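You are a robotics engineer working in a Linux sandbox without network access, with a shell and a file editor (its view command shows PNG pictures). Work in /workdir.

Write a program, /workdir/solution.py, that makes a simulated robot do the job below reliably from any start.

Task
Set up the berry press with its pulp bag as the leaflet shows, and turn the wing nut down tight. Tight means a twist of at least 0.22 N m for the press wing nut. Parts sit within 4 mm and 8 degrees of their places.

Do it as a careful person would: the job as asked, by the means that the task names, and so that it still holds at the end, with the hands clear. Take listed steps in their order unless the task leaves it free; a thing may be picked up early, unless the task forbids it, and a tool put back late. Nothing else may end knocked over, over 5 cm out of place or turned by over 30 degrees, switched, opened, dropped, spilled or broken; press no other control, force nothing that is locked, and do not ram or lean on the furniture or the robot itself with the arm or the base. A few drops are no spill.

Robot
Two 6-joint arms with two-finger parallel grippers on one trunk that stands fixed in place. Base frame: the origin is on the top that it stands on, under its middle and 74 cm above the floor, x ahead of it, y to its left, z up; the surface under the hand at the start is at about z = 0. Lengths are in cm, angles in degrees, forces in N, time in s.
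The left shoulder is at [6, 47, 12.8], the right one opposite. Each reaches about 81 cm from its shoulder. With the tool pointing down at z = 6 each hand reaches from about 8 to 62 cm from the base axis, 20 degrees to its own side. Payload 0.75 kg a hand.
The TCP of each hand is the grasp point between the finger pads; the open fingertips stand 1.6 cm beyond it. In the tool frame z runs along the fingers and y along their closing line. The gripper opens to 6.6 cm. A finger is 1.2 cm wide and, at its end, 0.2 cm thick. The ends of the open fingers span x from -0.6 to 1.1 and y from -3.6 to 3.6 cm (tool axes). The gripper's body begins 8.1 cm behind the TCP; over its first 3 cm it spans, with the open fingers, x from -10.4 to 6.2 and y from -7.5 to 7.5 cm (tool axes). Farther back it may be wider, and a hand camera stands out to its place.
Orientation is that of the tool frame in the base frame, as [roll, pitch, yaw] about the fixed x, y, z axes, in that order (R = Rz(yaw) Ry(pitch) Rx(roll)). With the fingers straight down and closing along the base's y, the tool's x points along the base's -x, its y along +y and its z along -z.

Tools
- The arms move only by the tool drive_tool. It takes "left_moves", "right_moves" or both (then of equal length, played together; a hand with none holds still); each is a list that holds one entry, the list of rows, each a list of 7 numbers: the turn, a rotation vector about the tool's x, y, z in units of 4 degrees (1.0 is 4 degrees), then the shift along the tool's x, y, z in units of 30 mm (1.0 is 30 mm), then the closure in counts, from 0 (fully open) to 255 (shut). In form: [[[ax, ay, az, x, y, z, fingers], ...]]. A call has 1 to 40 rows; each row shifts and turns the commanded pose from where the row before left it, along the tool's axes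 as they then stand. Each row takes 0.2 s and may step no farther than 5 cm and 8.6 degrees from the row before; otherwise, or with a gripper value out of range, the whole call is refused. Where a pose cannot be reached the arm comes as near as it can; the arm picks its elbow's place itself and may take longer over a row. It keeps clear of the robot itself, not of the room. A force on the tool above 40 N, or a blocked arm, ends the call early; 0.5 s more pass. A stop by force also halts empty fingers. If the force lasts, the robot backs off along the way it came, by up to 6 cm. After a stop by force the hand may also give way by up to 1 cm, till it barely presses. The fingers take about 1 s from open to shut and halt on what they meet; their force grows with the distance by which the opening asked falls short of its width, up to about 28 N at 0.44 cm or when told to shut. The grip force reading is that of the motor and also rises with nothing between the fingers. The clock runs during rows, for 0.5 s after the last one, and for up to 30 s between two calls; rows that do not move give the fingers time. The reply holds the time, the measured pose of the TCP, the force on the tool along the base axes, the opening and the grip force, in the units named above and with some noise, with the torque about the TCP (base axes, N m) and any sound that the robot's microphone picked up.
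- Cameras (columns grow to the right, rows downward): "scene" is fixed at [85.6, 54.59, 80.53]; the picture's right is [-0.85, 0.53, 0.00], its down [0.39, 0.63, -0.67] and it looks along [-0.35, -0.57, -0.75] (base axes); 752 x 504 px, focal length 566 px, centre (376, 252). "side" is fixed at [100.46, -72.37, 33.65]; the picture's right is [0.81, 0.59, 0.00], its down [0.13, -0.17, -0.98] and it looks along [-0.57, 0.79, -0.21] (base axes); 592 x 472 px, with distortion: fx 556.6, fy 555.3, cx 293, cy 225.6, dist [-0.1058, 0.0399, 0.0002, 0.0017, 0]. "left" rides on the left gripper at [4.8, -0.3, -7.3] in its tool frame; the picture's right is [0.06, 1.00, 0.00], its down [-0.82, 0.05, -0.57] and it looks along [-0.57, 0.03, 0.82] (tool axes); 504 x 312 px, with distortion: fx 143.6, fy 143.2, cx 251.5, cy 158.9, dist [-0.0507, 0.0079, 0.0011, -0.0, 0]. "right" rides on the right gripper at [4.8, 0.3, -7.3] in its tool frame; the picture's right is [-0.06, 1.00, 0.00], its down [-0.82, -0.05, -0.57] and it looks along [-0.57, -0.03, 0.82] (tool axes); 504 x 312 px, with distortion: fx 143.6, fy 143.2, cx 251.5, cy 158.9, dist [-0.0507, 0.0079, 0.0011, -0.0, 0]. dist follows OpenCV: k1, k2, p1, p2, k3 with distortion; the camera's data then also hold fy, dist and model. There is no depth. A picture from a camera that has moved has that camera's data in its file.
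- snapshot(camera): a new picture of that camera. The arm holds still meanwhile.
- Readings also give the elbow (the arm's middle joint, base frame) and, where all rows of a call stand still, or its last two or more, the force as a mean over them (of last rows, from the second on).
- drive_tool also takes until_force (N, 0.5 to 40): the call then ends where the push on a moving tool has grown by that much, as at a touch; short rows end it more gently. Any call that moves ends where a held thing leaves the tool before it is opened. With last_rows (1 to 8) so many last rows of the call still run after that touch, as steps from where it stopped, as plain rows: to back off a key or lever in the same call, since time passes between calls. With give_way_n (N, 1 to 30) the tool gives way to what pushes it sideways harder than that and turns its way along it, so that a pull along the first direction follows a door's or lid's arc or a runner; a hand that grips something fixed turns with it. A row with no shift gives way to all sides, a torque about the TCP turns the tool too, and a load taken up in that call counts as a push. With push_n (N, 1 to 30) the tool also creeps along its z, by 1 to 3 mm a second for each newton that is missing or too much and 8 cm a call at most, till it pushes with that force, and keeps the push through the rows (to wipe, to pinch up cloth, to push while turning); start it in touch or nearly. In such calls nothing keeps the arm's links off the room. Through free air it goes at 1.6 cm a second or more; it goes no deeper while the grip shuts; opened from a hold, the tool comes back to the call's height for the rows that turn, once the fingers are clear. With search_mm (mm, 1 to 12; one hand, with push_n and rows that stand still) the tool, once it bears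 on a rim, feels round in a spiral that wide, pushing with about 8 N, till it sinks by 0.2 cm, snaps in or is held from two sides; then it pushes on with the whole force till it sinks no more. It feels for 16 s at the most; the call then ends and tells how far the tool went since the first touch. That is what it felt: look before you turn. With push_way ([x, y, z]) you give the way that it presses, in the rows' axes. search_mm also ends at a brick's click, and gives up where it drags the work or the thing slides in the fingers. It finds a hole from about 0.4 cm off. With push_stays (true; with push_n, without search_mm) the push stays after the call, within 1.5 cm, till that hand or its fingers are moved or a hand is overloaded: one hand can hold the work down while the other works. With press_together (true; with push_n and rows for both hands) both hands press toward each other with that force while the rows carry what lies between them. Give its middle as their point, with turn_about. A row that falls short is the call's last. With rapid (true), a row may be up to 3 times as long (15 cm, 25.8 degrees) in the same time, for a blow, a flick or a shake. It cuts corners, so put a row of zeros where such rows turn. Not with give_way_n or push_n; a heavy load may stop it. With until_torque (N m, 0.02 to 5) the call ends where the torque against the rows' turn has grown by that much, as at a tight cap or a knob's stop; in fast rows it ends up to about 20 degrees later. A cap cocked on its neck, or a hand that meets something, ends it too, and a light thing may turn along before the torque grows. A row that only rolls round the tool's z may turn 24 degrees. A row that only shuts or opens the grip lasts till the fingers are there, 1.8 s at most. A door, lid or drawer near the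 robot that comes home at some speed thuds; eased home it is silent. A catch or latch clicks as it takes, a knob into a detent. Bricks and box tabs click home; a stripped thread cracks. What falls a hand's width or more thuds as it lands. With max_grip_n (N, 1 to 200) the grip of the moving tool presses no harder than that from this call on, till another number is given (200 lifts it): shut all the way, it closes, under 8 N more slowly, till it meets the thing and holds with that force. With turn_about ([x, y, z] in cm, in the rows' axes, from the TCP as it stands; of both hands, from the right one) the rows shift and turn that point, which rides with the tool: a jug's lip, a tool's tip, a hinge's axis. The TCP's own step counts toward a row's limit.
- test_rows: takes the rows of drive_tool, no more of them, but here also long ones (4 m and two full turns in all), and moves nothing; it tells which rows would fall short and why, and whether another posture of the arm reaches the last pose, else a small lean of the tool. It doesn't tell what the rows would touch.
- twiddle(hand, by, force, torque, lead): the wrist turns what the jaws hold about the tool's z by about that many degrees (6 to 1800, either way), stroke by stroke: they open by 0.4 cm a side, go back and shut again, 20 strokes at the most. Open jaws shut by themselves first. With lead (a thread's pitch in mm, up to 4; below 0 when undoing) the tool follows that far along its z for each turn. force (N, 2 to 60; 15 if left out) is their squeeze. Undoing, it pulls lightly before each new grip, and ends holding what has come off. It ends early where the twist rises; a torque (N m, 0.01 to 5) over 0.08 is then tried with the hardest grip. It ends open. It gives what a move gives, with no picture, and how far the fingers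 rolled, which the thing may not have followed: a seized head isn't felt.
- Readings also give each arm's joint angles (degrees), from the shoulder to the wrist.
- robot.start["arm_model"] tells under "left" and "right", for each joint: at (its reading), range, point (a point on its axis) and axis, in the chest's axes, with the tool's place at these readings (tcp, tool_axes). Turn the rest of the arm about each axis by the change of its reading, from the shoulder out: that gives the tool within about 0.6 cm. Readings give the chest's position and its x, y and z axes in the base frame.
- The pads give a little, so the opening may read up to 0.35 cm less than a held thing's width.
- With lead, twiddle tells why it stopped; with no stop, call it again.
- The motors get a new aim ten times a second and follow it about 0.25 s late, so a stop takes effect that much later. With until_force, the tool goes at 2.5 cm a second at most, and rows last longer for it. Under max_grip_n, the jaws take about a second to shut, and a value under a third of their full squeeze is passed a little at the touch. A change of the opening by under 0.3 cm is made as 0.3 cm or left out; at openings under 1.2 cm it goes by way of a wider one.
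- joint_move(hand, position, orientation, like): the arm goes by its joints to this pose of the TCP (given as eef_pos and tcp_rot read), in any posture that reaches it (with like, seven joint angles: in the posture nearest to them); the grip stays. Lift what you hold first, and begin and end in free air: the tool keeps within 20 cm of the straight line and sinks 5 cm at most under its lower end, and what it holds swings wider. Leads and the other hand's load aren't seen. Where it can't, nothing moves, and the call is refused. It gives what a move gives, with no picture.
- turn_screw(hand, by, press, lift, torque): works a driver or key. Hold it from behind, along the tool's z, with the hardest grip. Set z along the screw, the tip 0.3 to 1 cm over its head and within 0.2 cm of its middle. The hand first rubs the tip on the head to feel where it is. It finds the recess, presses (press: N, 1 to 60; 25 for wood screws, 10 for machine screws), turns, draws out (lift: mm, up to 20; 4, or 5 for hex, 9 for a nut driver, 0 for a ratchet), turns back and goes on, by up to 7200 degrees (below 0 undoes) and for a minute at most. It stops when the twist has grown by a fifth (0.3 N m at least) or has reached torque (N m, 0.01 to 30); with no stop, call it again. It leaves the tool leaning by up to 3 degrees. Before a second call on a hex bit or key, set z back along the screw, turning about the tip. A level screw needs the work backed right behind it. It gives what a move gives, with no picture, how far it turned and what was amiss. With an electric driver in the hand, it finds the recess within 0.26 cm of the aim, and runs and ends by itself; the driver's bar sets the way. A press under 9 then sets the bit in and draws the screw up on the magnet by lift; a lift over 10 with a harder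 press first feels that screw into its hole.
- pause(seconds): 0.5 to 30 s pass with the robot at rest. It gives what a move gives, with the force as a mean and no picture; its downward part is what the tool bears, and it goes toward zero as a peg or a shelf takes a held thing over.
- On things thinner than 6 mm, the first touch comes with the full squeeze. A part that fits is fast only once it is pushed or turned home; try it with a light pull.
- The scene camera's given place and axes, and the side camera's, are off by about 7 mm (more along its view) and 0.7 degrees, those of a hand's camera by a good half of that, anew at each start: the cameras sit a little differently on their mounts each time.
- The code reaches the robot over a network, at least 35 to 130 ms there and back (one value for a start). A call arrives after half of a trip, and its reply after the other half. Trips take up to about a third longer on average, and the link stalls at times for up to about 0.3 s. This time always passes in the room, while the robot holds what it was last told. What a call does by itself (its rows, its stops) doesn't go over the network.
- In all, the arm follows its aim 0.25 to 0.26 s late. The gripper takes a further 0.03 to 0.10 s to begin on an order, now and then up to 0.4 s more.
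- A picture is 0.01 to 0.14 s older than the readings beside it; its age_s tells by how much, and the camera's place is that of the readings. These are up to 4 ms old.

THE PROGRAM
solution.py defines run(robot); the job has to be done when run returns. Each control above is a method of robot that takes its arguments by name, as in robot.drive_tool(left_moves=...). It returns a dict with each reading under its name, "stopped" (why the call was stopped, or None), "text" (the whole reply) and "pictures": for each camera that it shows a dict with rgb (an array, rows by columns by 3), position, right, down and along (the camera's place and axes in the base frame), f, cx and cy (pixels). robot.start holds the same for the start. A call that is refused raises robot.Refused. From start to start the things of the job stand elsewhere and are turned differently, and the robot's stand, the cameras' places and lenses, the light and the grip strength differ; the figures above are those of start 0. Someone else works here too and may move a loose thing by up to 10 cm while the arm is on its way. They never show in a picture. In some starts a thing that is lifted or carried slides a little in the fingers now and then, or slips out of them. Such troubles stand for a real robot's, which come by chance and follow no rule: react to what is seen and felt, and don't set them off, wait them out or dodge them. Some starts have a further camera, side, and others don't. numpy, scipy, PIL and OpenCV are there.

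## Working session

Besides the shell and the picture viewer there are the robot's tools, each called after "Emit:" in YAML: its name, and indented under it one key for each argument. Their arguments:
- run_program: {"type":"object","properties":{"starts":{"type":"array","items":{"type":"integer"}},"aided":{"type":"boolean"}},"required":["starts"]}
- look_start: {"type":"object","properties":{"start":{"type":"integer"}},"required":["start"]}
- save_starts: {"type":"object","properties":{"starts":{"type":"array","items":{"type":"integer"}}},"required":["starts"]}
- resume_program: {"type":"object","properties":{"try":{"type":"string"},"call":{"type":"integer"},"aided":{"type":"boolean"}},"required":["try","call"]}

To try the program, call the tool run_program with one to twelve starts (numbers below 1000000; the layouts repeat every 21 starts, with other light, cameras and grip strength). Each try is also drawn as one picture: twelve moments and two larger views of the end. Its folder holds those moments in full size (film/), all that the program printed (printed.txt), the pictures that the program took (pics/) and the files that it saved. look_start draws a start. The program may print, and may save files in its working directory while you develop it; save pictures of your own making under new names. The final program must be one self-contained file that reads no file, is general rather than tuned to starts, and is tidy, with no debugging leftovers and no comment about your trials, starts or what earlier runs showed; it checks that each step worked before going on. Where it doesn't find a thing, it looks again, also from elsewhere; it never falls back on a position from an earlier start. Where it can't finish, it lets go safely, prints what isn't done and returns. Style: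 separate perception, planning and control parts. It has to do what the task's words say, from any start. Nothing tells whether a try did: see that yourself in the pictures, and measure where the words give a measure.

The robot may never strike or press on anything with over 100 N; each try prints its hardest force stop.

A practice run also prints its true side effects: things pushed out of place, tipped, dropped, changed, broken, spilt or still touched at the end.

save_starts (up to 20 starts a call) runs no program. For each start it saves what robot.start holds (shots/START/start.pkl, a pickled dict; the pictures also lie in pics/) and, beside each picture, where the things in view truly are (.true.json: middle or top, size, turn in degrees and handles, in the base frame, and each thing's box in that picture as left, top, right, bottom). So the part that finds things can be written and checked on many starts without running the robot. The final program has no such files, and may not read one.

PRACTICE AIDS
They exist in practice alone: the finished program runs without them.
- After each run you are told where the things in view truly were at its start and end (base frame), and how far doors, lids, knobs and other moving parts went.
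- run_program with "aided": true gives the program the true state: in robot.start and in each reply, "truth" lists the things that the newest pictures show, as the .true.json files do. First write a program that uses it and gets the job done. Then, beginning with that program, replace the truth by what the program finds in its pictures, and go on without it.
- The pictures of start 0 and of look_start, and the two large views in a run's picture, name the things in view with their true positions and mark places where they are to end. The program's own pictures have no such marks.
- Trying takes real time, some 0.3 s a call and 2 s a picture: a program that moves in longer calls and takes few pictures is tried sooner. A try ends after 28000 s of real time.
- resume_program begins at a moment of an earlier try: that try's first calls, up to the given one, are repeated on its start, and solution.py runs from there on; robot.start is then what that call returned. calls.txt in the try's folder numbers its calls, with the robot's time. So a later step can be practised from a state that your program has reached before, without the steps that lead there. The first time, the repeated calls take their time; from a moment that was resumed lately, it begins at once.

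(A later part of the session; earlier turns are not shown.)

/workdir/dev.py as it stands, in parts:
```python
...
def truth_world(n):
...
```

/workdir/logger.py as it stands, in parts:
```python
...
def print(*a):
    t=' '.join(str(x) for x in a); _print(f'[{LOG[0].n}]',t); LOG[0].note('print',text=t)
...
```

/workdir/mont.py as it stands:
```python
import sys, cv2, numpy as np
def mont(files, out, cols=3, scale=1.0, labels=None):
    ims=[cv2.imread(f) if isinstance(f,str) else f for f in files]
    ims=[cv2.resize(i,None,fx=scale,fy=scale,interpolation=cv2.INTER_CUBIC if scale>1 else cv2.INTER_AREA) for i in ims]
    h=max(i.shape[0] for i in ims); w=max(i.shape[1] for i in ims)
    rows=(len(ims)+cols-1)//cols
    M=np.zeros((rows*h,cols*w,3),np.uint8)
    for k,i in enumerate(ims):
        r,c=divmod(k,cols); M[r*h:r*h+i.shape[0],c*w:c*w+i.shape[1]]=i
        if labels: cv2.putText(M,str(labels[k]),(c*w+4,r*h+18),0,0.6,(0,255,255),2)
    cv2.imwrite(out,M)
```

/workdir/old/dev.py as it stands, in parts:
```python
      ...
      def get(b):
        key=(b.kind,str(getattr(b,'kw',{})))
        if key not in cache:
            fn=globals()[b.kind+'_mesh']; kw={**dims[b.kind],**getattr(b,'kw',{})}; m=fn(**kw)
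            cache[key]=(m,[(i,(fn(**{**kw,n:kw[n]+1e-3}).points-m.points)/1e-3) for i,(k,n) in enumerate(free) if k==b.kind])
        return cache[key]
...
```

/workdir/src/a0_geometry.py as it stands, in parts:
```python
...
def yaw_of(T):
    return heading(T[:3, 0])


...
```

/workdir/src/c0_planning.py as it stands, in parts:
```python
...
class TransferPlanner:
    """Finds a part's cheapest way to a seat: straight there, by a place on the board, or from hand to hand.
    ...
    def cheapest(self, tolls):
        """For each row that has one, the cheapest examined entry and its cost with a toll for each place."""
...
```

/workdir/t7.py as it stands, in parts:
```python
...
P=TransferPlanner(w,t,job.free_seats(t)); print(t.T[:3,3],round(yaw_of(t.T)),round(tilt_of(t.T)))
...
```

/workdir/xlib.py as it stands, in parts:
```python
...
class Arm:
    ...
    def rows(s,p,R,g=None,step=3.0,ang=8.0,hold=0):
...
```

```bash
cd /workdir && cat src/b2_search.py src/b3_world.py
```

```text
# =============================================================================
# Perception: finding things that may be anywhere on the table
# =============================================================================

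CELL = 0.5
TABLE_GRID = np.stack(np.meshgrid(np.arange(-10, 95, CELL), np.arange(-65, 65, CELL), [0.0], indexing="ij"), -1)[:, :, 0]


def from_above(view, image, height):
    """An image of the view, laid out on the table's grid at some height."""
    pixels = view.pixels(TABLE_GRID + height * UP)
    return look_up(image, pixels) * view.inside(pixels).astype(np.float32)


def unexplained(view, bodies):
    """An image that is 0 where these bodies are and 1 elsewhere."""
    mask = np.ones(view.rgb.shape[:2], np.uint8)
    for body in bodies:
        points = apply(body.T, body.mesh.points)
        ahead = (points - view.T[:3, 3]) @ view.T[:3, 2] > 0.5
        pixels = np.clip(view.pixels(points), -9999, 9999).round().astype(np.int32)
        for face in body.mesh.faces[ahead[body.mesh.faces].all(1)]:
            cv2.fillConvexPoly(mask, pixels[face], 0)
    return mask.astype(np.float32)


def guess_board(view):
    """The board's pose: a rectangle with its own colour inside the edge and wood outside."""
    mat, wood = (from_above(view, likeness(view.tints, stuff, 1.3), BOARD_TOP) for stuff in (MAT, PINE))
    offsets = np.stack(np.meshgrid(*[np.arange(-46, 46.1, CELL)] * 2, indexing="ij"), -1)
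    guesses = []
    for yaw in range(0, 180, 2):
        beyond = (np.abs(offsets @ rot("z", yaw)[:2, :2]) - BOARD.mesh.half[:2] + 0.5).max(-1)
        kernel = (-np.sign(beyond) * (np.abs(beyond) < 2)).astype(np.float32)
        score = cv2.filter2D(mat - wood, -1, kernel, borderType=cv2.BORDER_CONSTANT)
        guesses.append((score.max(), *TABLE_GRID.reshape(-1, 3)[score.argmax(), :2], BOARD_TOP, yaw))
    return flat_pose(*max(guesses)[1:])


def guess_leaflet(view, board):
    """The pose of the leaflet, which faces away from the robot: paper inside its face's edges and none outside."""
    paper = cv2.GaussianBlur(likeness(view.tints, PAPER) * np.exp(np.minimum(view.tints[..., 0], 0))
                             - likeness(view.tints, MAT), (0, 0), 2)
    corners = LEAFLET.mesh.points[[0, 4, 7, 3]]
    sides = np.roll(corners, -1, 0) - corners
    edge = (corners + np.linspace(0.04, 0.96, 10)[:, None, None] * sides).reshape(-1, 3)
    inwards = np.tile(unit(np.roll(sides, -1, 0)), (10, 1))
    spots = apply(board, [(x, y, 0) for x in range(-16, 17) for y in range(-5, 32)])
    guesses = []
    for yaw in yaw_of(board) + np.arange(-30, 31, 3):
        inner, outer = (view.pixels(spots[:, None] + (edge + way * inwards) @ rot("z", yaw).T) for way in (1.3, -1.3))
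        score = ((look_up(paper, inner) - look_up(paper, outer)) * view.inside(outer)).sum(1)
        guesses.append((score.max(), *spots[score.argmax()], yaw))
    return flat_pose(*max(guesses)[1:])


def past_edge(board, points):
    """How far points lie outside the board (negative on it), and the way out."""
    local = apply(inv(board), points)[..., :2]
    beyond = np.abs(local) - BOARD.mesh.half[:2]
    return beyond.max(-1), (np.sign(local) * (beyond == beyond.max(-1, keepdims=True))) @ board[:3, :2].T


def guess_table(view, board):
    """The cells of the grid that are on the table top and not far from the board."""
    beyond = past_edge(board, TABLE_GRID)[0]
    top = (cv2.blur(from_above(view, likeness(view.tints, TABLE, 2), 0), (3, 3)) > 0.5) | (beyond < 1)
    labels = cv2.connectedComponents(cv2.morphologyEx(top.astype(np.uint8), cv2.MORPH_OPEN, np.ones((5, 5))))[1]
    hull = cv2.convexHull(np.argwhere(labels.T == labels.flat[beyond.argmin()]).astype(np.int32))
    beside = apply(inv(board), TABLE_GRID)[..., 1] > -BOARD.mesh.half[1]
    return ((cv2.fillConvexPoly(np.zeros(top.shape, np.uint8), hull, 1) > 0) | beside) & (beyond < 22)


def at_rest(mesh, T, board):
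    """The pose in which a thing comes to lie: on the board, on the table or tipped over the board's edge."""
    centre = apply(T, mesh.centre)
    beyond, way_out = past_edge(board, centre)
    if mesh is BASE.mesh:
        return shifted(T, (BOARD_TOP * (beyond < 0) - T[2, 3]) * UP)
    poses = []
    for tip in range(0, 31, 2) if 0 < beyond < mesh.radius else [0]:
        tipped = pose(centre, exp_rot(np.radians(tip) * np.cross(UP, way_out))) @ shifted(T, -centre)
        points = apply(tipped, np.vstack([mesh.points, mesh.skin]))
        poses.append(shifted(tipped, (BOARD_TOP * (past_edge(board, points)[0] < 0) - points[:, 2]).max() * UP))
    return min(poses, key=lambda T: apply(T, mesh.centre)[2])


def peaks(score, apart, count):
    """The table cells with the highest scores, some way apart."""
    score, found = score.copy(), []
    while len(found) < count and score.max() > 0.03:
        found.append(TABLE_GRID.reshape(-1, 3)[score.argmax()])
        score[np.linalg.norm(TABLE_GRID - found[-1], axis=-1) < apart] = 0
    return found


def template(view, mesh, T):
    """Pixels on a mesh with their shares of it, and pixels just outside it."""
    points = apply(T, mesh.skin)
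    shares = (unit(view.T[:3, 3] - points) * (mesh.normals[mesh.skin_faces] @ T[:3, :3].T)).sum(1)
    hull = cv2.convexHull(view.pixels(apply(T, mesh.points)).astype(np.float32))[:, 0]
    sides = np.roll(hull, -1, 0) - hull
    total = np.r_[0, np.cumsum(np.linalg.norm(sides, axis=1))]
    marks = (np.arange(48) + 0.5) / 48 * total[-1]
    k = np.searchsorted(total, marks) - 1
    around = hull[k] + (marks - total[k])[:, None] * unit(sides[k])
    return view.pixels(points[shares > 0]), shares[shares > 0], around + unit(sides[k])[:, ::-1] * [2.5, -2.5]


def distinct(kind, poses):
    """The poses of a part, without those in which it looks much as in an earlier one."""
    chosen = []
    for T in poses:
        if all((misfit(kind, T, earlier) > (1.2, 1.2, 20, 20)).any() for earlier in chosen):
            chosen.append(T)
    return chosen


def colour_of(view, mesh):
    """An image of how well each pixel suits a mesh."""
    colour = np.max([likeness(view.tints, stuff) for stuff in set(mesh.stuff) - {STEEL}], 0)
    return colour * (1 - 0.8 * likeness(view.tints, TABLE))


def guess_poses(view, free, kind, rests, board, table, count=5):
    """The likeliest poses of a part by colour: its own inside its outline, and not around it."""
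    mesh = kind.mesh
    layers = cv2.merge([colour_of(view, mesh) * free, free])
    height = BOARD_TOP + np.median(mesh.skin[:, 2])
    plan, size = from_above(view, layers[..., 0], height) * table, np.sort(mesh.half)[:2].mean() / CELL
    plan = cv2.GaussianBlur(plan, (0, 0), 0.7 * size) - 0.7 * cv2.GaussianBlur(plan, (0, 0), 2 * size)
    steps = np.linspace(-1, 1, 13) * (0.5 + 0.45 * mesh.radius)
    shifts = np.array([(x, y, 0) for x in steps for y in steps])
    guesses = []
    for spot in peaks(plan, 0.6 * mesh.radius, 2 * count):
        for rest in rests:
            tries = []
            for yaw in range(0, (kind.period or 1) if rest is SAME else 360, 12):
                axes = rot("z", yaw + yaw_of(board)) @ rest[:3, :3]
                T = at_rest(mesh, pose(spot - axes @ mesh.centre, axes), board)
                inside, shares, around = template(view, mesh, T)
                middle = apply(T, mesh.centre)
                slide = (view.pixels(middle + shifts) - view.pixels(middle))[:, None]
                on, off = shares @ look_up(layers, inside + slide) / shares.sum(), look_up(layers, around + slide).mean(1)
                score = on[:, 0] / (0.4 + 0.6 * on[:, 1]) - 0.7 * off[:, 0]
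                tries.append((score.max(), shifted(T, shifts[score.argmax()])))
            scores = np.array([score for score, _ in tries])
            guesses += itertools.compress(tries, (scores >= np.roll(scores, 1)) & (scores >= np.roll(scores, -1)))
    return distinct(kind, [T for score, T in sorted(guesses, key=lambda guess: -guess[0]) if score > 0.1])[:count]


def changed(view, earlier_views):
    """An image that is 1 where a view differs from an earlier one from the same place, if there is one."""
    for earlier in earlier_views:
        if np.less(gap_between(view.T, earlier.T), (1.5, 1.5)).all():
            light = [np.ascontiguousarray(v.tints[..., 0]) for v in (earlier, view)]
            slide = np.column_stack([np.eye(2), cv2.phaseCorrelate(*light)[0]])
            before, near = cv2.warpAffine(earlier.tints, slide, light[0].shape[::-1]), np.ones((3, 3))
            excess = np.maximum(view.tints - cv2.dilate(before, near), cv2.erode(before, near) - view.tints)
            differs = (excess > (0.15, 0.05, 0.05)).any(2).astype(np.float32)
            return np.clip(3 * cv2.GaussianBlur(differs, (0, 0), 1.5) - 0.3, 0, 1)
    return np.float32(0)


def guess_fallen(views, frees, kind, table, count=30):
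    """The likeliest poses of a part that may lie on anything and in any way: random ones, bettered by trial."""
    mesh, random = kind.mesh, np.random.default_rng(0)
    skin, normals = mesh.skin[::3] - mesh.centre, mesh.normals[mesh.skin_faces[::3]]
    layers = [cv2.GaussianBlur((colour_of(view, mesh) - 0.2) * free - 0.1, (0, 0), 1) for view, free in zip(views, frees)]

    def score(centres, turns):
        axes, total = Rotation.from_quat(turns).as_matrix(), 0.0
        points = centres[:, None] + skin @ axes.transpose(0, 2, 1)
        for view, layer in zip(views, layers):
            facing = np.maximum((unit(view.T[:3, 3] - centres)[:, None] @ axes)[:, 0] @ normals.T, 0)
            pixels = view.pixels(points)
            total += (look_up(layer, pixels) * view.inside(pixels) * facing).mean(1)
        return total + np.minimum(points[..., 2], 0).mean(1)

    def climb(centres, turns, sizes):
        scores = score(centres, turns)
        for size in sizes:
            tried = random.normal(centres, size), unit(random.normal(turns, 0.25 * size))
            gains = score(*tried) - scores
            centres[gains > 0], turns[gains > 0] = tried[0][gains > 0], tried[1][gains > 0]
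            scores += np.maximum(gains, 0)
        return centres[np.argsort(-scores)], turns[np.argsort(-scores)]

    n = 30000
    centres = random.choice(TABLE_GRID[table], n) + np.outer(1 + ROD_TOP * random.random(n) ** 2, UP)
    turns = unit(random.normal(0, [(1, 1, 1, 1), (0.2, 0.2, 1, 1)], (n // 2, 2, 4)).reshape(n, 4))
    spots = climb(climb(centres, turns.copy(), ())[0][:400], turns[:400].copy(), np.full(12, 0.8))[0][:40]
    centres, turns = climb(np.repeat(spots, 10, 0), turns[:400], np.geomspace(0.6, 0.1, 60))
    axes = Rotation.from_quat(turns).as_matrix()
    return distinct(kind, [righted(kind, pose(*guess) @ pose(-mesh.centre)) for guess in zip(centres, axes)])[:count]


# =============================================================================
# Perception: what is believed about the arms, the cameras and the things
# =============================================================================

COARSE, MEDIUM, FINE = (8, 5, 3, 2, 1.2, 0.8), (4, 2.5, 1.4, 0.8), (2, 1.3, 0.8)
FAINT, DOUBTED, SEEN, CLEAR, SURE = 0.15, 0.3, 0.4, 0.5, 0.65


class Hand:
    """Where an arm truly is: its joint readings, with learned errors of its joints, tool and camera."""

    DRIFT = spread(0.07, 0.15)

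    def __init__(self, side, start, belief):
        self.side, self.belief = side, belief
        self.linkage = Linkage(np.round(np.add(start["chest position"], start["arm_model"][side]["point"][1]), 1))
        self.errors = [belief.add(SAME, spread(0.04, 0.08 + 0.9 * np.eye(3)[axis])) for axis in (2, 1, 1, 0, 1)]
        self.errors.append(belief.add(SAME, spread(0.25, (0.8, 0.8, 2.0))))
        self.drift = belief.add(SAME, self.DRIFT)
        self.read = self.read_pose(start)
        self.mount = belief.add(inv(self.read) @ camera_pose(start["pictures"][side]), spread(0.33, 0.4))
        self.take(start)

    def read_pose(self, reply):
        axes = Rotation.from_euler("xyz", reply[self.side + "_tcp_rot"], degrees=True).as_matrix()
        return pose(reply[self.side + "_eef_pos"], axes)

    def take(self, reply):
        travel = np.dot(gap_between(self.read, self.read_pose(reply)), (1, 0.3))
        self.belief.fade(self.drift, self.DRIFT, np.exp(-(travel + min(3 * travel, 1)) / 15))
        self.read, self.width = self.read_pose(reply), reply[self.side + "_gripper_width"]
        self.twist = -np.dot(reply[self.side + "_moment"], self.read[:3, 2])
        self.q, self.angles = self.linkage.inverse(self.read), list(reply[self.side + "_joint angles"])

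    def chain(self, q=None):
        links = self.linkage.links(self.q if q is None else q)
        return [link for pair in zip(links, self.errors) for link in pair] + [self.drift]

    def tool(self, q=None):
        return pose_of(self.chain(q))

    def joints_for(self, T):
        """The joint readings at which the tool truly is at T."""
        q = self.linkage.inverse(T)
        for _ in range(3):
            q = self.linkage.inverse(T @ inv(self.tool(q)) @ self.linkage.forward(q))
        return q

    def bodies(self, trace_fingers=False):
        chain = self.chain()
        bodies = [Body(mesh, [pose_of(chain[:links])], False)
                  for mesh, links in ((UPPER_ARM, 4), (FOREARM, 6), (WRISTS[self.side], 8), (PALM, len(chain)))]
        for side, (wedge, knuckle) in FINGERS.items():
            finger = chain + [pose((0, side * self.width / 2, 0))]
            bodies += [Body(wedge, finger, trace_fingers, self), Body(knuckle, finger, False)]
        return bodies


class Thing:
    """A thing of the job. Its place is in the base frame, or in the tool's frame while a hand holds it."""

    def __init__(self, kind, belief):
        self.kind, self.mesh = kind, kind.mesh
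        self.place = belief.add(SAME, spread())
        self.holder, self.known = None, False

    def chain(self):
        return (self.holder.chain() if self.holder else []) + [self.place]

    @property
    def T(self):
        return pose_of(self.chain())


def matches_of(outlines, least=25):
    """For each owner that shows enough of itself: the share of its edges that the pictures bear out."""
    support = {}
    for outline in outlines:
        support.setdefault(outline.body.owner, []).extend(outline.support())
    return {owner: np.mean(values) for owner, values in support.items() if len(values) >= least}


class World:
    def __init__(self, robot):
        self.robot, self.belief = robot, Belief()
        self.hands = {side: Hand(side, robot.start, self.belief) for side in ("left", "right")}
        self.stands = {name: self.belief.add(camera_pose(picture), spread(0.9, 0.8))
                       for name, picture in robot.start["pictures"].items() if name not in self.hands}
        self.things = [Thing(kind, self.belief) for kind in
                       (BOARD, BASE, LEAFLET, BAG, GRATE, DRUM, NUT, RING, PLATE, PLATE, BLOCK, BLOCK, YOKE)]
        self.board, self.base, self.leaflet = self.things[:3]
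        self.balance, self.table, self.earlier = {}, None, []

    def all(self, kind):
        return [thing for thing in self.things if thing.kind is kind]

    def take(self, reply):
        for hand in self.hands.values():
            hand.take(reply)

    def view(self, camera):
        """A new picture, its colours set against the board's."""
        hand = self.hands.get(camera)
        picture = self.robot.snapshot(camera=camera)["pictures"][camera]
        view = View(picture, hand.chain() + [hand.mount] if hand else [self.stands[camera]])
        points = TABLE_GRID[::4, ::4].reshape(-1, 3) + BOARD_TOP * UP
        if self.board.known:
            points = points[past_edge(self.board.T, points)[0] < -1.5]
            points = points[~hidden(view.T[:3, 3], points, self.bodies(()))]
        else:
            points = points[(np.abs(points[:, :2] - (45, 0)) < (15, 30)).all(1)]
        tint = view.commonest_tint(points)
        if tint is not None:
            self.balance.setdefault(camera, []).append(tint)
        tints = self.balance.get(camera, [np.array([np.percentile(view.tints[..., 0], 80), 0, 0])])
        view.tints -= np.r_[tints[-1][0], np.median(tints, 0)[1:]].astype(np.float32)
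        return view

    def bodies(self, traced):
        """Everything known as bodies, of which those of the given things and hands are traced."""
        bodies = [Body(thing.mesh, thing.chain(), thing in traced, thing) for thing in self.things if thing.known]
        return bodies + [body for hand in self.hands.values() for body in hand.bodies(hand in traced)]

    def match(self, views, traced, blurs):
        return matches_of(fit(self.belief, views, self.bodies(traced), blurs))

    def update(self, views, blurs=FINE, traced=None):
        """Learn from pictures, leaving out things that aren't where they should be. Returns the matches."""
        traced = self.things if traced is None else traced
        before = self.belief.saved()
        matches = self.match(views, traced, blurs)
        doubted = [owner for owner, match in matches.items() if match < DOUBTED]
        if doubted:
            self.belief.restore(before)
            matches.update(self.match(views, [owner for owner in traced if owner not in doubted], blurs))
        return matches

    def look(self, *cameras, blurs=FINE):
        return self.update([self.view(camera) for camera in cameras], blurs)

    def put(self, thing, T, covariance, holder=None):
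        thing.holder, thing.known = holder, True
        self.belief.reset(thing.place, T, covariance)

    def held_by(self, hand):
        return next((thing for thing in self.things if thing.holder is hand), None)

    def lose(self, hand):
        """Whatever a hand held has to be searched for; its place tells where it was last."""
        thing = self.held_by(hand)
        if thing:
            self.put(thing, thing.T, spread())
            thing.known = False

    def jostle(self):
        """Allow for the press and the parts on it having been pushed a little."""
        self.belief.loosen(self.base.place, spread((0.15, 0.15, 0)))
        for thing in self.things:
            if thing.holder is self.base:
                self.belief.loosen(thing.place, spread((0.07, 0.07, 0.01), (0.1, 0.1, 2.0 * bool(thing.kind.period))))

    def lay(self, thing, T, shift, yaw):
        """Believe a thing to lie at T. Unless it stands flat on the board or the table, it may be tilted."""
        centre = apply(T, thing.mesh.centre)
        on_edge = -1 < past_edge(self.board.T, centre)[0] < thing.mesh.radius
        on_press = thing.kind.seats and self.base.known and np.hypot(*apply(inv(self.base.T), centre)[:2]) < PAN_RADIUS
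        height, tilt = (0.3, 7.0) if on_edge or tilt_of(T) > 1.5 or T[2, 3] > BOARD_TOP + 0.2 else (0.02, 0.2)
        covariance = spread((shift, shift, height), (tilt, tilt, yaw if thing.kind.period or tilt > 1 else 0))
        self.put(thing, inv(self.base.T) @ T if on_press else T, covariance, self.base if on_press else None)

    def saved(self):
        return self.belief.saved(), [(thing.holder, thing.known) for thing in self.things]

    def restore(self, state):
        self.belief.restore(state[0])
        for thing, flags in zip(self.things, state[1]):
            thing.holder, thing.known = flags

    def choose(self, owner, views, setups, blurs, least=SEEN, doubt=float):
        """Fit a thing or a hand after each of some setups, and keep the best. Returns its match, or 0 if too poor."""
        before = best = self.saved()
        best_match = 0.0
        for setup in setups:
            setup()
            match = self.match(views, [owner], blurs).get(owner, 0) - doubt()
            if match > max(least, best_match):
                best, best_match = self.saved(), match
            self.restore(before)
        self.restore(best)
        return best_match

    def find_fingers(self, hand, view):
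        """Learn how a hand's camera sits on its mount from where it shows the fingers."""
        def slide(right, down):
            hand.mount.T = hand.mount.T @ pose((right, down, 0))

        slides = itertools.product((-0.3, 0.3), (-0.6, -0.2, 0.2, 0.6))
        return self.choose(hand, [view], [partial(slide, *way) for way in slides], COARSE)

    def find_in_hand(self, thing, views, holds=()):
        """Find how a held part sits in the fingers: as before, as in one of some holds, or slid and swivelled."""
        def doubt():
            return min(np.dot(gap_between(last, thing.place.T), (0.06, 0.002)), 0.08)

        last = thing.place.T
        self.belief.loosen(thing.place, spread(0.2, 4))
        for slides, swivels in (((0, -0.55, 0.55), (0, -16, 16)), ((0, -1.2, 1.2), range(-90, 91, 30))):
            slid = [pose(PINCH + (x, 0, z), rot("y", swivel)) @ shifted(last, -PINCH)
                    for x, z, swivel in itertools.product(slides, slides, swivels)]
            setups = [partial(self.put, thing, T, spread(0.25, 5), thing.holder) for T in (*holds, *slid)]
            if self.choose(thing, views, setups, MEDIUM, SEEN, doubt):
                break
        self.update(views, MEDIUM)

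    def find_board(self, view):
        """Find the board, and the leaflet that hides a good part of it."""
        def assume(board):
            self.put(self.board, board, spread((2, 2, 0), (0, 0, 2)))
            self.put(self.leaflet, guess_leaflet(view, board), spread((2, 2, 0), (0, 0, 4)))

        self.choose(self.board, [view], [partial(assume, guess_board(view))], COARSE, DOUBTED)
        self.table = guess_table(view, self.board.T)
        return self.board.known

    def confirm(self, thing, views):
        """Whether a thing that a hand has come to is still where it was believed to be."""
        before = thing.T
        if thing.holder:
            self.belief.loosen(thing.place, spread(0.15, 2))
            return self.update(views, MEDIUM).get(thing, 0) > FAINT
        self.lay(thing, before, 0.4, 4)
        match = self.update(views, COARSE).get(thing, 0)
        if match < CLEAR:
            self.find(thing, views, match)
        return thing.known and np.less(gap_between(before, thing.T), (1.2, 12)).all()

    def unrest(self, thing):
        """Doubt about a thing's pose, where it floats or reaches well into other things."""
        points = np.vstack([apply(thing.T, thing.mesh.skin) + rise * UP for rise in (0, 0.3, 0.6)])
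        gaps = np.min([other.mesh.distance(apply(inv(other.T), points)) for other in self.things
                       if other.known and thing not in (other, other.holder)] + [points[:, 2]], 0).reshape(3, -1)
        return 0.2 * max(gaps.min() - 0.5, 0) + 3 * (gaps < -0.1).mean(1).min()

    def find(self, thing, views, match=0.0):
        """Search for a thing. Its present pose, which has the given match, stands unless another is better."""
        kind, others = thing.kind, [body for body in self.bodies(()) if body.owner not in (self.board, thing)]

        def consider(guesses, shift):
            setups = [partial(self.lay, thing, T, shift, 12) for T in distinct(kind, guesses)]
            return self.choose(thing, views, setups, MEDIUM, max(SEEN, match + 0.05), partial(self.unrest, thing)) or match

        thing.known &= match > FAINT or thing.holder is not None
        if kind is LEAFLET:
            return consider([guess_leaflet(view, self.board.T) for view in views], 2.0)
        frees = [unexplained(view, others) for view in views]
        for rests in ((SAME,),):
            if match < SURE:
                match = consider([T for view, free in zip(views, frees)
                                  for T in guess_poses(view, free, kind, rests, self.board.T, self.table)], 0.2 * kind.mesh.radius)
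        if match < SURE - 0.1 and kind.seats and len(views) > 1:
            frees = [np.maximum(free, changed(view, self.earlier)) for view, free in zip(views, frees)]
            match = consider(guess_fallen(views, frees, kind, self.table), 0.5)
        return match

    def discover(self, views):
        """Find the board in the first view, and use the things found there to bring the other cameras into line."""
        if self.find_board(views[0]):
            for thing in self.things[1:]:
                self.find(thing, views[:1])
            for view in views[1:]:
                self.update([view], COARSE)
            for thing in self.things:
                thing.known &= thing in (self.board, self.leaflet)

    def survey(self, covered=()):
        """Look with all cameras, and search for each thing that doesn't show clearly where it should be."""
        cameras = sorted(self.stands) + list(self.hands)
        if not self.board.known:
            self.discover([self.view(camera) for camera in cameras])
        views = [self.view(camera) for camera in cameras]
        matches = self.update(views, MEDIUM)
        for thing in self.things[1:] if self.board.known else ():
            match = matches.get(thing, float(thing.known))
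            if match < (SEEN if thing.holder else CLEAR) and thing not in covered and thing.holder in (None, self.base):
                self.find(thing, views, match)
        if all(thing.known for thing in self.things):
            self.earlier = views
```

```bash
cd /workdir && cat src/d0_control.py logger.py ex11.py t6.py ck.py ed.py
```

```text
# =============================================================================
# Control: servoing an arm whose joints sag and stick
# =============================================================================

SHUT = 255


class Setback(Exception):
    """A step went wrong in a way that a new look and another try may mend."""


def sag(q):
    """How far the arm's own weight turns each joint (degrees)."""
    s, c = np.sin(np.radians(q)), np.cos(np.radians(q))
    level, steep = np.sin(np.radians(q[1] + q[2])), -np.cos(np.radians(q[1] + q[2]))
    hand = level * c[4] - steep * s[4] * c[3]
    return np.array([0, 0.17 * c[1] + 0.85 * s[1] + 0.45 * level + 0.2 * hand, 0.75 * level + 0.2 * hand,
                     -0.5 * level * s[4] * s[3], 0.5 * (level * c[4] * c[3] - steep * s[4]), 0])


class Arm:
    """Each joint is aimed beyond where it is wanted, by a learned lead for either way of turning."""

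    FRICTION = np.array([0.22, 0.72, 0.48, 0.2, 0.15, 0.36])

    def __init__(self, robot, world, side):
        self.robot, self.world, self.side, self.hand = robot, world, side, world.hands[side]
        self.closure = 0
        self.start_afresh()

    def start_afresh(self):
        """Want the arm where it is, and forget what was commanded and learned."""
        linkage = self.hand.linkage
        self.wanted, self.ways, self.aim = np.clip(self.hand.q, linkage.LOW, linkage.HIGH), np.zeros(6), None
        self.leads = self.unloaded = np.outer((-1, 1), self.FRICTION)

    def aim_for(self, q):
        self.ways = np.clip(self.ways + 7 * (q - self.wanted), -1, 1)
        self.wanted = q
        lead = self.leads.mean(0) + self.ways * (self.leads[1] - self.leads[0]) / 2
        return self.hand.linkage.forward(q - sag(q) + lead)

    def synchronise(self):
        """Set the robot's commanded pose, from which all rows count, to where the arm is."""
        self.aim = self.aim_for(self.wanted)
        with suppress(self.robot.Refused):
            self.world.take(self.robot.joint_move(
                hand=self.side, position=self.aim[:3, 3].tolist(), like=self.hand.angles,
                orientation=Rotation.from_matrix(self.aim[:3, :3]).as_euler("xyz", degrees=True).tolist()))

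    def drive(self, path, **options):
        """Pass through wanted joint angles, a row for each."""
        if self.aim is None:
            self.synchronise()
        rows, postures = [], []
        for q in path:
            for aim in line_between(self.aim, self.aim_for(q), 4.8, 8.4):
                step = twist_between(SAME, inv(self.aim) @ aim)
                rows.append(np.r_[np.degrees(step[3:]) / 4, step[:3] / 3, self.closure].round(6).tolist())
                postures.append(q)
                self.aim = aim
        for first in range(0, len(rows), 40):
            reply = self.robot.drive_tool(**{self.side + "_moves": [rows[first:first + 40]]}, **options)
            self.world.take(reply)
            self.check(reply, self.hand.linkage.forward(postures[first:first + 40][-1]))

    def check(self, reply, T):
        """Make sure that the arm has followed its rows and still has what it held."""
        astray = "out of reach" in reply["text"] or np.greater(gap_between(T, self.hand.read), (3.5, 20)).any()
        if reply["stopped"] or astray:
            self.start_afresh()
        if "left the tool" in str(reply["stopped"]) or self.closure == SHUT and self.hand.width < 0.25:
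            self.world.lose(self.hand)
            raise Setback(f"the {self.side} hand is empty")
        if reply["stopped"] or astray:
            raise Setback(f"the {self.side} arm didn't get where it was sent")

    def learn(self, q, gain=0.35):
        """Correct the leads by how far the joints have ended from q, as far as that shows at the tool."""
        error = self.hand.q - q
        J = self.hand.linkage.jacobian(q) * np.repeat((1, 6), 3)[:, None]
        telling = J.T @ np.linalg.solve(J @ J.T + 0.1 ** 2 * np.eye(6), J @ error)
        self.leads = self.leads - gain * telling * (0.65 + np.outer((-0.35, 0.35), self.ways))
        half = np.clip((self.leads[1] - self.leads[0]) / 2, 0.5 * self.FRICTION, 1.4 * self.FRICTION)
        self.leads = np.clip(self.leads.mean(0), -1.5, 1.5) + np.outer((-1, 1), half)
        self.wanted = self.wanted + telling

    def travel(self, q):
        """Go to a posture by a clear route."""
        stops = Room(self.world, self.hand).route(self.hand.q, q, self.hand.width)
        if stops is None:
            raise Setback(f"the {self.side} arm has no clear route")
        legs = [(a, b) for a, b in zip(stops, stops[1:]) if not np.allclose(a, b)]
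        self.drive([q for leg in legs for q in joint_line(*leg, 2.2, eased=True)])

    def glide(self, T, step=0.6):
        """Take the tool straight to a true pose."""
        self.drive([self.hand.joints_for(P) for P in line_between(self.hand.tool(self.wanted), T, step)])

    def settle(self, T, point=PINCH, tolerance=0.08):
        """In free air, correct the tool until a point of it is where it would be with the tool at T."""
        leads, misses = self.leads, []
        for attempt in range(10):
            misses.append(np.linalg.norm((apply(self.hand.tool(), point) - apply(T, point)) * (1, 1, 0.6)))
            if misses[-1] < tolerance * 1.07 ** attempt:
                break
            if attempt >= 4 and min(misses[-4:]) > 0.4:
                self.leads = leads
                self.relax()
                raise Setback(f"the {self.side} hand is blocked")
            self.learn(self.wanted)
            self.glide(T)

    def bring(self, thing, T, tolerance):
        """Take a held part straight to a pose."""
        self.glide(T @ inv(thing.place.T))
        self.settle(T @ inv(thing.place.T), thing.place.T[:3, 3], tolerance)

    def back_away(self):
        """Rise off whatever the fingertips may touch, then draw back."""
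        start = self.hand.tool()
        self.glide(shifted(start, 0.5 * UP))
        self.glide(shifted(backed_off(start, BACK_OFF / 2), BACK_OFF / 2 * UP))

    def is_ready(self):
        return np.abs(self.hand.q - ready_posture(self.hand)).max() < 4

    def relax(self):
        """Stop pressing on whatever the hand touches."""
        self.wanted, self.ways = self.hand.q, np.zeros(6)
        self.drive([self.wanted])

    def descend(self, T):
        """Lower the tool onto a pose, keeping it on its line, until it is there or something holds it up."""
        start = wanted = height = self.hand.tool()[2, 3] - T[2, 3]
        stalls = 0
        while height > 0.12 and stalls < 2:
            wanted = max(wanted - (0.25 if min(start - height, height) < 1.0 else 0.7), height - 0.7)
            self.learn(self.hand.joints_for(shifted(T, height * UP)))
            self.glide(shifted(T, wanted * UP), 0.4)
            before, height = height, self.hand.tool()[2, 3] - T[2, 3]
            stalls = stalls + 1 if before - height < 0.05 and height - wanted > 0.4 else 0
        return height

    def open(self, width):
        loaded, self.closure = self.closure == SHUT, round(SHUT * max(1 - width / WIDEST, 0))
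        self.drive([self.wanted])
        if loaded:
            self.leads = self.unloaded

    def close(self, force):
        self.closure, self.unloaded = SHUT, self.leads
        self.drive([self.wanted] * 2, max_grip_n=force)


class Logged:
    """Development only: records every call and reply."""
    def __init__(s,robot):
        s._r=robot; s.start=robot.start; s.Refused=robot.Refused; s._log=[]; s.n=-1; s.truth=[]; s._add('start',{},robot.start)
    def _add(s,name,k,r):
        d={a:b for a,b in r.items() if a not in('pictures','text')}; s.n+=1; d['n']=s.n
        if r.get('stopped') or 'out of reach' in str(r.get('text')) or 'sound' in str(r.get('text')) or 'hear' in str(r.get('text')): d['text']=r['text']
        if r.get('truth'): s.truth=r['truth']
        if name not in('snapshot','start'): d.pop('truth',None)
        d['pictures']={c:{a:(b if a!='rgb' else cv2.imencode('.jpg',b,[cv2.IMWRITE_JPEG_QUALITY,90,cv2.IMWRITE_JPEG_SAMPLING_FACTOR,cv2.IMWRITE_JPEG_SAMPLING_FACTOR_444])[1]) for a,b in p.items()} for c,p in r.get('pictures',{}).items()}
        s._log.append((name,k,d))
    def note(s,tag,**k): s._log.append(('note',tag,dict(k,n=s.n)))
    def __getattr__(s,name):
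        def call(**k):
            r=getattr(s._r,name)(**k); s._add(name,k,r); return r
        return call
    def save(s):
        import pickle
        pickle.dump(s._log,open('log.pkl','wb'))
_run=run; _print=print; LOG=[None]
def print(*a):
    t=' '.join(str(x) for x in a); _print(f'[{LOG[0].n}]',t); LOG[0].note('print',text=t)
def say(*a): LOG[0].note('print',text=' '.join(str(x) for x in a))
def _hook(cls,name,after=None,before=None):
    f=getattr(cls,name)
    def g(self,*a,**k):
        if before: before(self,*a,**k)
        r=f(self,*a,**k)
        if after: after(self,r,*a,**k)
        return r
    setattr(cls,name,g)
def _view(w,v,camera): v.n=LOG[0].n; v.camera=camera
def _update(w,m,views,*a,**k):
    LOG[0].note('look',views=[(v.n,v.camera,v.T) for v in views],things=[(t.T,t.known,getattr(t.holder,'side',None),m.get(t)) for t in w.things],hands={s:(h.tool(),h.width) for s,h in w.hands.items()})
def _drive(a,r,*x,**k):
    LOG[0].note('drive',side=a.side,want=a.hand.tool(a.wanted),tool=a.hand.tool(),leads=a.leads.copy(),held=[t.T for t in a.world.things if t.holder is a.hand])
_hook(World,'view',_view); _hook(World,'update',_update); _hook(Arm,'drive',_drive)
for _n in [n for n in vars(Job) if n in ('grasp','carry','survey','recover','release','lower','tighten')]:
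    _hook(Job,_n,before=lambda s,*a,_n=_n,**k: say(_n,*[x.kind.name for x in a[:2] if isinstance(x,Thing)],*[f'{x.thing.kind.name} {x.hand.side} cost {x.cost:.1f} skew {x.skew} {x.support.kind.name}{" AIR"*bool(x.sequel)} lean {180-tilt_of(x.target@x.grip.tool):.0f}' for x in a if isinstance(x,Transfer)]))
_hook(Job,'stroke',lambda j,r,*a: say('stroke',round(r,2),'z',round(apply(inv(j.world.base.T),a[1].nut.T[:3,3])[2],2)))
def run(robot):
    np.set_printoptions(precision=2,suppress=True,linewidth=190,legacy='1.25')
    LOG[0]=robot=Logged(robot)
    try: _run(robot)
    except Exception as e:
        import traceback
        print('CRASH',repr(e)[:300],[f'{f.name}:{f.lineno}' for f in traceback.extract_tb(e.__traceback__) if f.name!='g'][-5:])
    finally: robot.save()
def _find0(w,t,*a): t._was=(t.T,t.known)
def _find1(w,r,t,views,m=0):
    d=gap_between(t._was[0],t.T)
    if len(views)>1 and np.any(t._was[0]!=SAME) and LOG[0].n>34: (print if d[0]>1.5 or not t.known else say)(' find',t.kind.name,t.known,f'was {m:.2f} moved {d[0]:.1f}',np.round(apply(inv(w.base.T),t.T[:3,3]),1),'tilt',round(tilt_of(t.T)))
_hook(World,'find',_find1,_find0)
def _dump(w,t,views,m=0):
    import pickle
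    if len(views)<2 or LOG[0].n<=34 or len(DUMPS)>14: return
    K={id(k):n for n,k in globals().items() if isinstance(k,Kind)}; K.update({id(k.mesh):n+'.mesh' for n,k in globals().items() if isinstance(k,Kind)}); K[id(w.robot)]='None'
    K.update({id(k):n for n,k in globals().items() if n in('World','Thing','Hand','Belief','Unknown','View','Linkage')})
    class P(pickle.Pickler):
        def persistent_id(s,o): return K.get(id(o))
    DUMPS.append(1); P(open(f'find_{LOG[0].n}_{t.kind.name}.pkl','wb')).dump((w,t,views,m,[d['truth'] for _,k,d in LOG[0]._log[-12:] if d.get('truth')]))
DUMPS=[]; _hook(World,'find',before=_dump)
def _find2(w,r,t,views,m=0):
    us=[u for _,k,d in LOG[0]._log[-12:] for u in d.get('truth') or [] if t.kind.name in u['name']]
    if us and len(views)>1 and t.kind.seats and (m<.3 and LOG[0].n>34 or r<.45):
        c=apply(t.T,t.mesh.centre); u=min(us,key=lambda u:np.linalg.norm(c-u['centre'])); print(f"    match {r:.2f} err {np.linalg.norm(c-u['centre']):.1f} true tilt {u['tilt']} z {u['centre'][2]}")
_hook(World,'find',_find2)
# development only: lets parts fall on purpose, to practise the recovery
import pickle,time
DROP=np.random.default_rng(int(time.time()*1000)); DROPPED=Counter()
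_travel=Arm.travel
def travel(a,q):
    t=a.world.held_by(a.hand)
    if t and not DROPPED[t] and DROP.random()<P_DROP and t.kind.name not in SPARED:
        DROPPED[t]+=1
        stops=Room(a.world,a.hand).route(a.hand.q,q,a.hand.width)
        if stops:
            path=[p for x,y in zip(stops,stops[1:]) if not np.allclose(x,y) for p in joint_line(x,y,2.2)]
            a.drive(path[:max(1,int(len(path)*DROP.uniform(*SHARE)))])
            a.open(a.hand.width+1.6); a.drive([a.wanted]*3); print('DROP',t.kind.name,np.round(apply(inv(a.world.base.T),t.T[:3,3]))); a.close(t.kind.squeeze)
    _travel(a,q)
Arm.travel=travel
P_DROP=.6; SHARE=(.4,1.1); SPARED=()
from dev import *
def ln(T): return f'{(180-tilt_of(T))*(1 if T[2,0]<.01 else -1):.0f}'
def desc(tr):
    s=f'{tr.thing.kind.name[:3]} {tr.cost:.1f}{tr.hand.side[0]} {ln(tr.target@tr.grip.tool)}'+(f' skew {tr.skew}' if tr.skew else '')
    if tr.sequel: return s+' AIR > '+desc(tr.sequel)
    return s+('' if tr.support.kind is BASE else f' park {np.round(goal_of(tr)[:2,3]).astype(int)}')+' | '
if __name__=='__main__':
  for n in eval(sys.argv[1]):
    w=truth_world(n)[0]; job=Job(w.robot); job.world=w; job.arms=dict.fromkeys(w.hands.values()); s=''; t0=time.time()
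    for kind in STEPS:
        for k in range(5):
            loose=[t for t in job.undone() if t.kind is kind]
            if not loose: break
            try: tr=job.plan(loose)
            except Setback: s+=f'{kind.name} NONE | '; w.put(loose[0],job.free_seats(loose[0])[0],spread(),w.base); continue
            if tr.cost>3.3 or len(sys.argv)>2: s+=desc(tr)
            tr=tr.sequel or tr
            w.lay(tr.thing,goal_of(tr)@inv(poise(kind) if tr.support is w.base else SAME),0,0)
    print(n,f'{time.time()-t0:.0f}s',s,flush=True)
"""ck.py prefix: true end state and events of logged runs"""
from dev import *
for run in sorted(glob.glob(f'runs/{sys.argv[1]}*')):
    L=loadlog(os.path.basename(run)); T=[d['truth'] for name,k,d in L if name=='snapshot' and k['camera']=='scene' and d.get('truth')]
    P=[d['text'] for name,k,d in L if k=='print']; s=''
    if T:
        T=T[-1]; b=[u for u in T if 'base' in u['name']][0]; B=flat_pose(*b['centre'][:2],.9,b['yaw'])
        for kind in STEPS:
            for u in T:
                if NAMES[u['name']]!=kind.name: continue
                c=apply(inv(B),u['centre']); d=min((c-apply(S,kind.mesh.centre)+(S[:3,3]*[0,1,0] if kind is PLATE else 0) for S in kind.seats),key=np.linalg.norm)
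                if kind is NUT: d[2]+=THREAD_TOP-15
                y=wrap(u['yaw']-b['yaw'],180) if kind in(PLATE,BLOCK,YOKE) else 0
                s+=f" {kind.name[:2]} {np.linalg.norm(d):.2f}"+(f"/{y:.0f}" if abs(y)>1.5 else '')+(f"/t{u['tilt']}" if u['tilt']>1 else '')+'!!'*int(np.linalg.norm(d)>.33 or abs(y)>6)
    st=[p for p in P if p.startswith('stroke')]
    print(run[5:],s,'| grasps',sum(p.startswith('grasp') for p in P),'air',sum(p.startswith('grasp') and 'AIR' in p for p in P),'setb',sum(p.startswith('Setb') for p in P),'finds',sum(p.startswith(' find') for p in P),'strokes',len(st),st[-1][7:] if st else '')
import glob,re
def _find(t):
    fs=[f for f in sorted(glob.glob('/workdir/src/*.py')) if t in open(f).read()]
    assert len(fs)==1,(len(fs),t)
    return fs[0]
def sub(a,b,n=1):
    f=_find(a); s=open(f).read(); assert n==0 or s.count(a)==n,(s.count(a),a); open(f,'w').write(s.replace(a,b))
def fn(head,text):
    """replace the def/class that starts with head (with its indentation) by text"""
    f=_find('\n'+head); s=open(f).read(); assert s.count('\n'+head)==1,head
    i=s.index('\n'+head)+1; ind=len(head)-len(head.lstrip()); lines=s[i:].split('\n'); k=1
    while k<len(lines) and (not lines[k].strip() or len(lines[k])-len(lines[k].lstrip())>ind): k+=1
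    while not lines[k-1].strip(): k-=1
    text=text.strip('\n'); rest='\n'.join(lines[k:])
    open(f,'w').write(s[:i]+(text+'\n'+rest if text else rest.lstrip('\n')))
def before(head,text):
    f=_find('\n'+head); s=open(f).read(); assert s.count('\n'+head)==1,head
    i=s.index('\n'+head)+1; open(f,'w').write(s[:i]+text.strip('\n')+('\n\n' if head[0]==' ' else '\n\n\n')+s[i:])
```

```bash
cd /workdir && export OMP_NUM_THREADS=1 OPENBLAS_NUM_THREADS=1 && cat dev.py cl.py && (python t6.py "range(0,21,2)" > tmp/a.txt & python t6.py "range(1,21,2)" > tmp/b.txt; wait; cat tmp/a.txt tmp/b.txt | sort -n)
```

```text
import json,glob,pickle,os,time,sys
from mont import mont
for f in sorted(glob.glob('/workdir/src/*.py')): exec(compile(open(f).read(),f,'exec'))
np.set_printoptions(precision=2,suppress=True,linewidth=190,legacy='1.25')
import collections; NAMES=collections.defaultdict(str,{'berry press base':'base','drain grate':'grate','berry pulp bag':'bag','slatted press drum':'drum','half-round press plate':'plate','press block':'block','press yoke':'yoke','thrust ring':'ring','press wing nut':'nut','leaflet':'leaflet','project board':'board'})
def draw(view,bodies,scale=3,crop=None,col=(0,255,0),gain=1):
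    im=cv2.resize(cv2.convertScaleAbs(view.rgb[:,:,::-1],alpha=gain),None,fx=scale,fy=scale,interpolation=cv2.INTER_CUBIC)
    for b in bodies:
        if not b.traced: continue
        o=Outline(view,b,bodies,spacing=max(1,5/scale),most=2000)
        for p in np.round((o.pixels+0.5)*scale-0.5).astype(int): im[p[1]:p[1]+1+(scale>2),p[0]:p[0]+1+(scale>2)]=col
    if crop is not None:
        x,y,w,h=[int(v*scale) for v in crop]; x=max(0,min(x,im.shape[1]-w)); y=max(0,min(y,im.shape[0]-h)); im=im[y:y+h,x:x+w]
    return im
def around(view,p,w,h=None):
    p=view.pixels(np.asarray(p,float)); h=h or w; return (p[0]-w/2,p[1]-h/2,w,h)
def loadlog(run): return pickle.load(open(sorted(glob.glob(f'/workdir/runs/{run}/log.pkl') or glob.glob(f'/workdir/runs/{run}*/log.pkl'))[0],'rb'))
def pic(p):
    p=dict(p); p['rgb']=cv2.imdecode(p['rgb'],cv2.IMREAD_COLOR); return p
class Still:
    def __init__(s,n): s.start=pickle.load(open(f'shots/{n}/start.pkl','rb')); s.truth=json.load(open(f'shots/{n}/pics/000_scene.true.json'))['things']
    def snapshot(s,camera): return s.start
def error(thing,truth):
    c=apply(thing.T,thing.mesh.centre); ts=[t for t in truth if NAMES[t['name']]==thing.kind.name]
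    if not ts: return None
    t=min(ts,key=lambda t:np.linalg.norm(c-t['centre'])); d=c-t['centre']
    if thing.kind is BASE: d[2]=thing.T[2,3]-.9
    return np.r_[d,wrap(yaw_of(thing.T)-t['yaw'],thing.kind.period) if thing.kind.period else 0,tilt_of(thing.T)-t['tilt']]
class Replay:
    """steps through a log; .pics(w) yields (index,camera) after feeding the replies to w"""
    def __init__(s,run):
        s.log=loadlog(run); s.start=dict(s.log[0][2]); s.start['pictures']={c:pic(p) for c,p in s.start['pictures'].items()}; s.now=dict(s.start['pictures'])
    def snapshot(s,camera): return {'pictures':s.now}
    def pics(s,w):
        for i,(name,k,d) in enumerate(s.log):
            if name in('start','note'): continue
            if name=='snapshot': c=k['camera']; s.now[c]=pic(d['pictures'][c]); yield i,c
            elif 'left_eef_pos' in d: w.take(d)
def tw(T): t=twist_between(SAME,T); return np.r_[t[:3],np.degrees(t[3:])]
def sd(w,u): t=np.sqrt(np.diag(w.belief.P)[u.slot]); return np.r_[t[:3],np.degrees(t[3:])]
def put_truth(w,truth,noise=.3):
    used=set()
    for t in w.things:
        for k,u in enumerate(truth):
            if NAMES[u['name']]==t.kind.name and k not in used:
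                used.add(k); R=rot('z',u['yaw']); T=pose(np.array(u['centre'])-R@t.mesh.centre,R)
                if t is w.board: T[2,3]=.9; w.put(t,T,spread((2,2,0),(0,0,2)))
                else: w.lay(t,at_rest(t.mesh,T,w.board.T),1.5,8)
                break
def truth_world(n):
    r=Still(n); w=World(r); tr=list(r.truth)
    for c in ('side','left','right'):
        for u in json.load(open(f'shots/{n}/pics/000_{c}.true.json'))['things']:
            if not any(u['centre']==t['centre'] for t in tr): tr.append(u)
    put_truth(w,tr); w.leaflet.place.T=w.board.T@pose((0,16.4,0))
    for h in w.hands.values(): h.q=ready_posture(h)
    B=flat_pose(*w.base.T[:3,3],yaw_of(w.board.T)); P,K=w.all(PLATE),w.all(BLOCK)
    if np.cos(np.radians(yaw_of(P[0].T)-yaw_of(B)))<np.cos(np.radians(yaw_of(P[1].T)-yaw_of(B))): P=P[::-1]
    return w,[(t,B@s) for t,s in [(w.all(GRATE)[0],flat_pose(0,0,2.8)),(w.all(BAG)[0],flat_pose(0,0,3.33)),(w.all(DRUM)[0],flat_pose(0,0,2.8)),(P[0],flat_pose(0,0,7.33)),(P[1],flat_pose(0,0,7.33,180)),(K[0],flat_pose(-2.1,0,9.9)),(K[1],flat_pose(2.1,0,9.9)),(w.all(YOKE)[0],flat_pose(0,0,11.9)),(w.all(RING)[0],flat_pose(0,0,14.35)),(w.all(NUT)[0],flat_pose(0,0,16,30))]]
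def loadfind(f):
    class U(pickle.Unpickler):
        def persistent_load(s,n): return eval(n)
    w,t,views,m,truth=U(open(f,'rb')).load(); return w,t,views,m,[u for T in truth for u in T]
"""cl.py run from to: modelled gap between arm links and the leaflet"""
from dev import *
r=Replay(sys.argv[1]); w=World(r); a,b=int(sys.argv[2]),int(sys.argv[3]); LT=None
for name,k,d in r.log:
    if k=='look' and (LT is None or d['n']<=a): LT=d['things'][2][0]
    if k=='print' and a-30<=d['n']<=b: print(d['n'],d['text'])
    if k=='drive' and a<=d['n']<=b:
        h=w.hands[d['side']]; h.q=h.linkage.inverse(d['tool']); o=[]
        for B in h.bodies()[:4]:
            P=cloud(B.mesh,.5); g=LEAFLET.mesh.distance(apply(inv(LT)@B.T,P)); o.append((round(g.min(),2),P[g.argmin()]) if g.min()<3 else None)
        print(d['n'],np.round(h.q),o[:2])
    if name=='snapshot' and a<=d['n']<=b and k['camera']=='scene': print('   true',[(u['centre'],u['yaw']) for u in d['truth'] if u['name']=='leaflet'],'est',apply(LT,LEAFLET.mesh.centre))
0 18s pla 3.6l 18 | 
1 28s grate NONE | blo 7.7l -55 AIR > blo 7.7r 36 | 
2 15s pla 3.4l 18 | 
3 15s 
4 34s blo 6.4l -55 AIR > blo 6.4r 36 | 
5 37s blo 6.3l -55 AIR > blo 6.3r 36 | 
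6 36s blo 7.1l -55 AIR > blo 7.1r 45 | nut 5.8l 54 skew 58 | 
7 31s pla 4.8l 0 park [48 16] | blo 6.4l -55 AIR > blo 6.3r 45 | 
8 22s pla 6.8l -36 skew -58 | blo 3.8l 36 | 
9 14s pla 3.6l 18 | 
10 29s blo 7.5l -55 AIR > blo 7.5r 45 | 
11 12s blo 3.8l 36 | 
12 34s pla 4.7l 27 | blo 6.1l -57 AIR > blo 6.1r 36 | yok 4.0r 45 park [ 58 -23] | 
13 19s 
14 35s blo 6.5l -55 AIR > blo 6.5r 45 | 
15 17s blo 3.4l 36 skew 15 | 
16 22s 
17 28s blo 6.1l -57 AIR > blo 6.1r 36 | 
18 18s 
19 15s 
20 36s blo 7.5l -55 AIR > blo 7.5r 45 | 
```

```bash
cd /workdir && export OMP_NUM_THREADS=1 OPENBLAS_NUM_THREADS=1 && cat t7.py; cat > tmp/g.py <<'E'
from dev import *
w=truth_world(1)[0]
for t in w.things: print(t.kind.name,t.T[:3,3],round(yaw_of(t.T)))
t=w.all(GRATE)[0]; P=TransferPlanner(w,t,list(GRATE.seats))
for place in range(len(P.poses)):
    best={}
    for c,e in P.cheapest(np.where(np.arange(len(P.poses))==place,0,np.inf)):
        s=P.rows[e[0]][0].hand.side; best[s]=min(best.get(s,99),round(c,1))
    print(place,P.poses[place,0][:3,3],best)
E
PYTHONPATH=. python tmp/g.py
```

```text
"""t7.py layout kind index place(0 source,1.. seat): why no grip"""
from dev import *
w,steps=truth_world(int(sys.argv[1])); job=Job(w.robot); job.world=w; name,idx=sys.argv[2],int(sys.argv[3])
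print('base',w.base.T[:3,3],round(yaw_of(w.base.T)),'leaflet',w.leaflet.T[:3,3])
done=False
for kind in STEPS:
    for i,t in enumerate(w.all(kind)):
        if kind.name==name and i==idx: done=True; break
        w.put(t,kind.seats[i],spread(),w.base)
    if done: break
P=TransferPlanner(w,t,job.free_seats(t)); print(t.T[:3,3],round(yaw_of(t.T)),round(tilt_of(t.T)))
names=[x.kind.name for x in w.things if x not in(t,w.board)]+['arm']*5
for place in eval(sys.argv[4]):
    out=[]
    for r,(room,grip) in enumerate(P.rows):
        for tw_ in np.flatnonzero(P.costs[r,place]<np.inf):
            T=P.poses[place,tw_]@skewed(grip.tool,P.skews[tw_]); res=[]
            for tag,(TT,wd) in zip(('at','b1','b2','l1','l2'),[(backed_off(T,s*BACK_OFF),grip.width+.6) for s in(0,.3,1)]+[(shifted(T,s*P.rises[place]*UP),grip.width) for s in(.5,1)]):
                g,h,s=room.probe(TT,wd); k=(g/s).argmin(); pts=hand_cloud(round(wd,1))[0]
                who=names[np.argmin([m.distance(apply(X@TT,pts[k:k+1]))[0]-mg for m,X,mg in room.obstacles])] if k<len(pts) else '?'
                res.append(((g/s).min(),tag,np.round(pts[k],1) if k<len(pts) else 'forearm',who))
                if (h<2.5*s-.3).any(): k=(h-2.5*s).argmin(); res.append((-.01,tag,np.round(pts[k],1) if k<len(pts) else 'forearm',f'table {h[k]:.2f}'))
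            b=min(res,key=lambda x:x[0]); out.append((b[0],f'{room.hand.side[0]} pinch {np.round(apply(grip.tool,PINCH),1)} lean {(180-tilt_of(T))*(1 if T[2,0]<.01 else -1):.0f}/{heading(T[:3,2]):.0f} skew {P.skews[tw_]} strain {P.costs[r,place,tw_]:.1f} safety {b[0]:.2f} {b[1:]}'))
    if len(sys.argv)>6: out=[o for o in out if o[1][0]==sys.argv[6]]
    print('place',place,len(out))
    for o in sorted(out,key=lambda o:-o[0])[:int(sys.argv[5]) if len(sys.argv)>5 else 4]: print('  ',o[1])Traceback (most recent call last):
  File "/workdir/tmp/g.py", line 1, in <module>
    from dev import *
  File "/workdir/dev.py", line 2, in <module>
    from mont import mont
  File "/workdir/mont.py", line 1, in <module>
    import sys, cv2, numpy as np
ModuleNotFoundError: No module named 'cv2'
```

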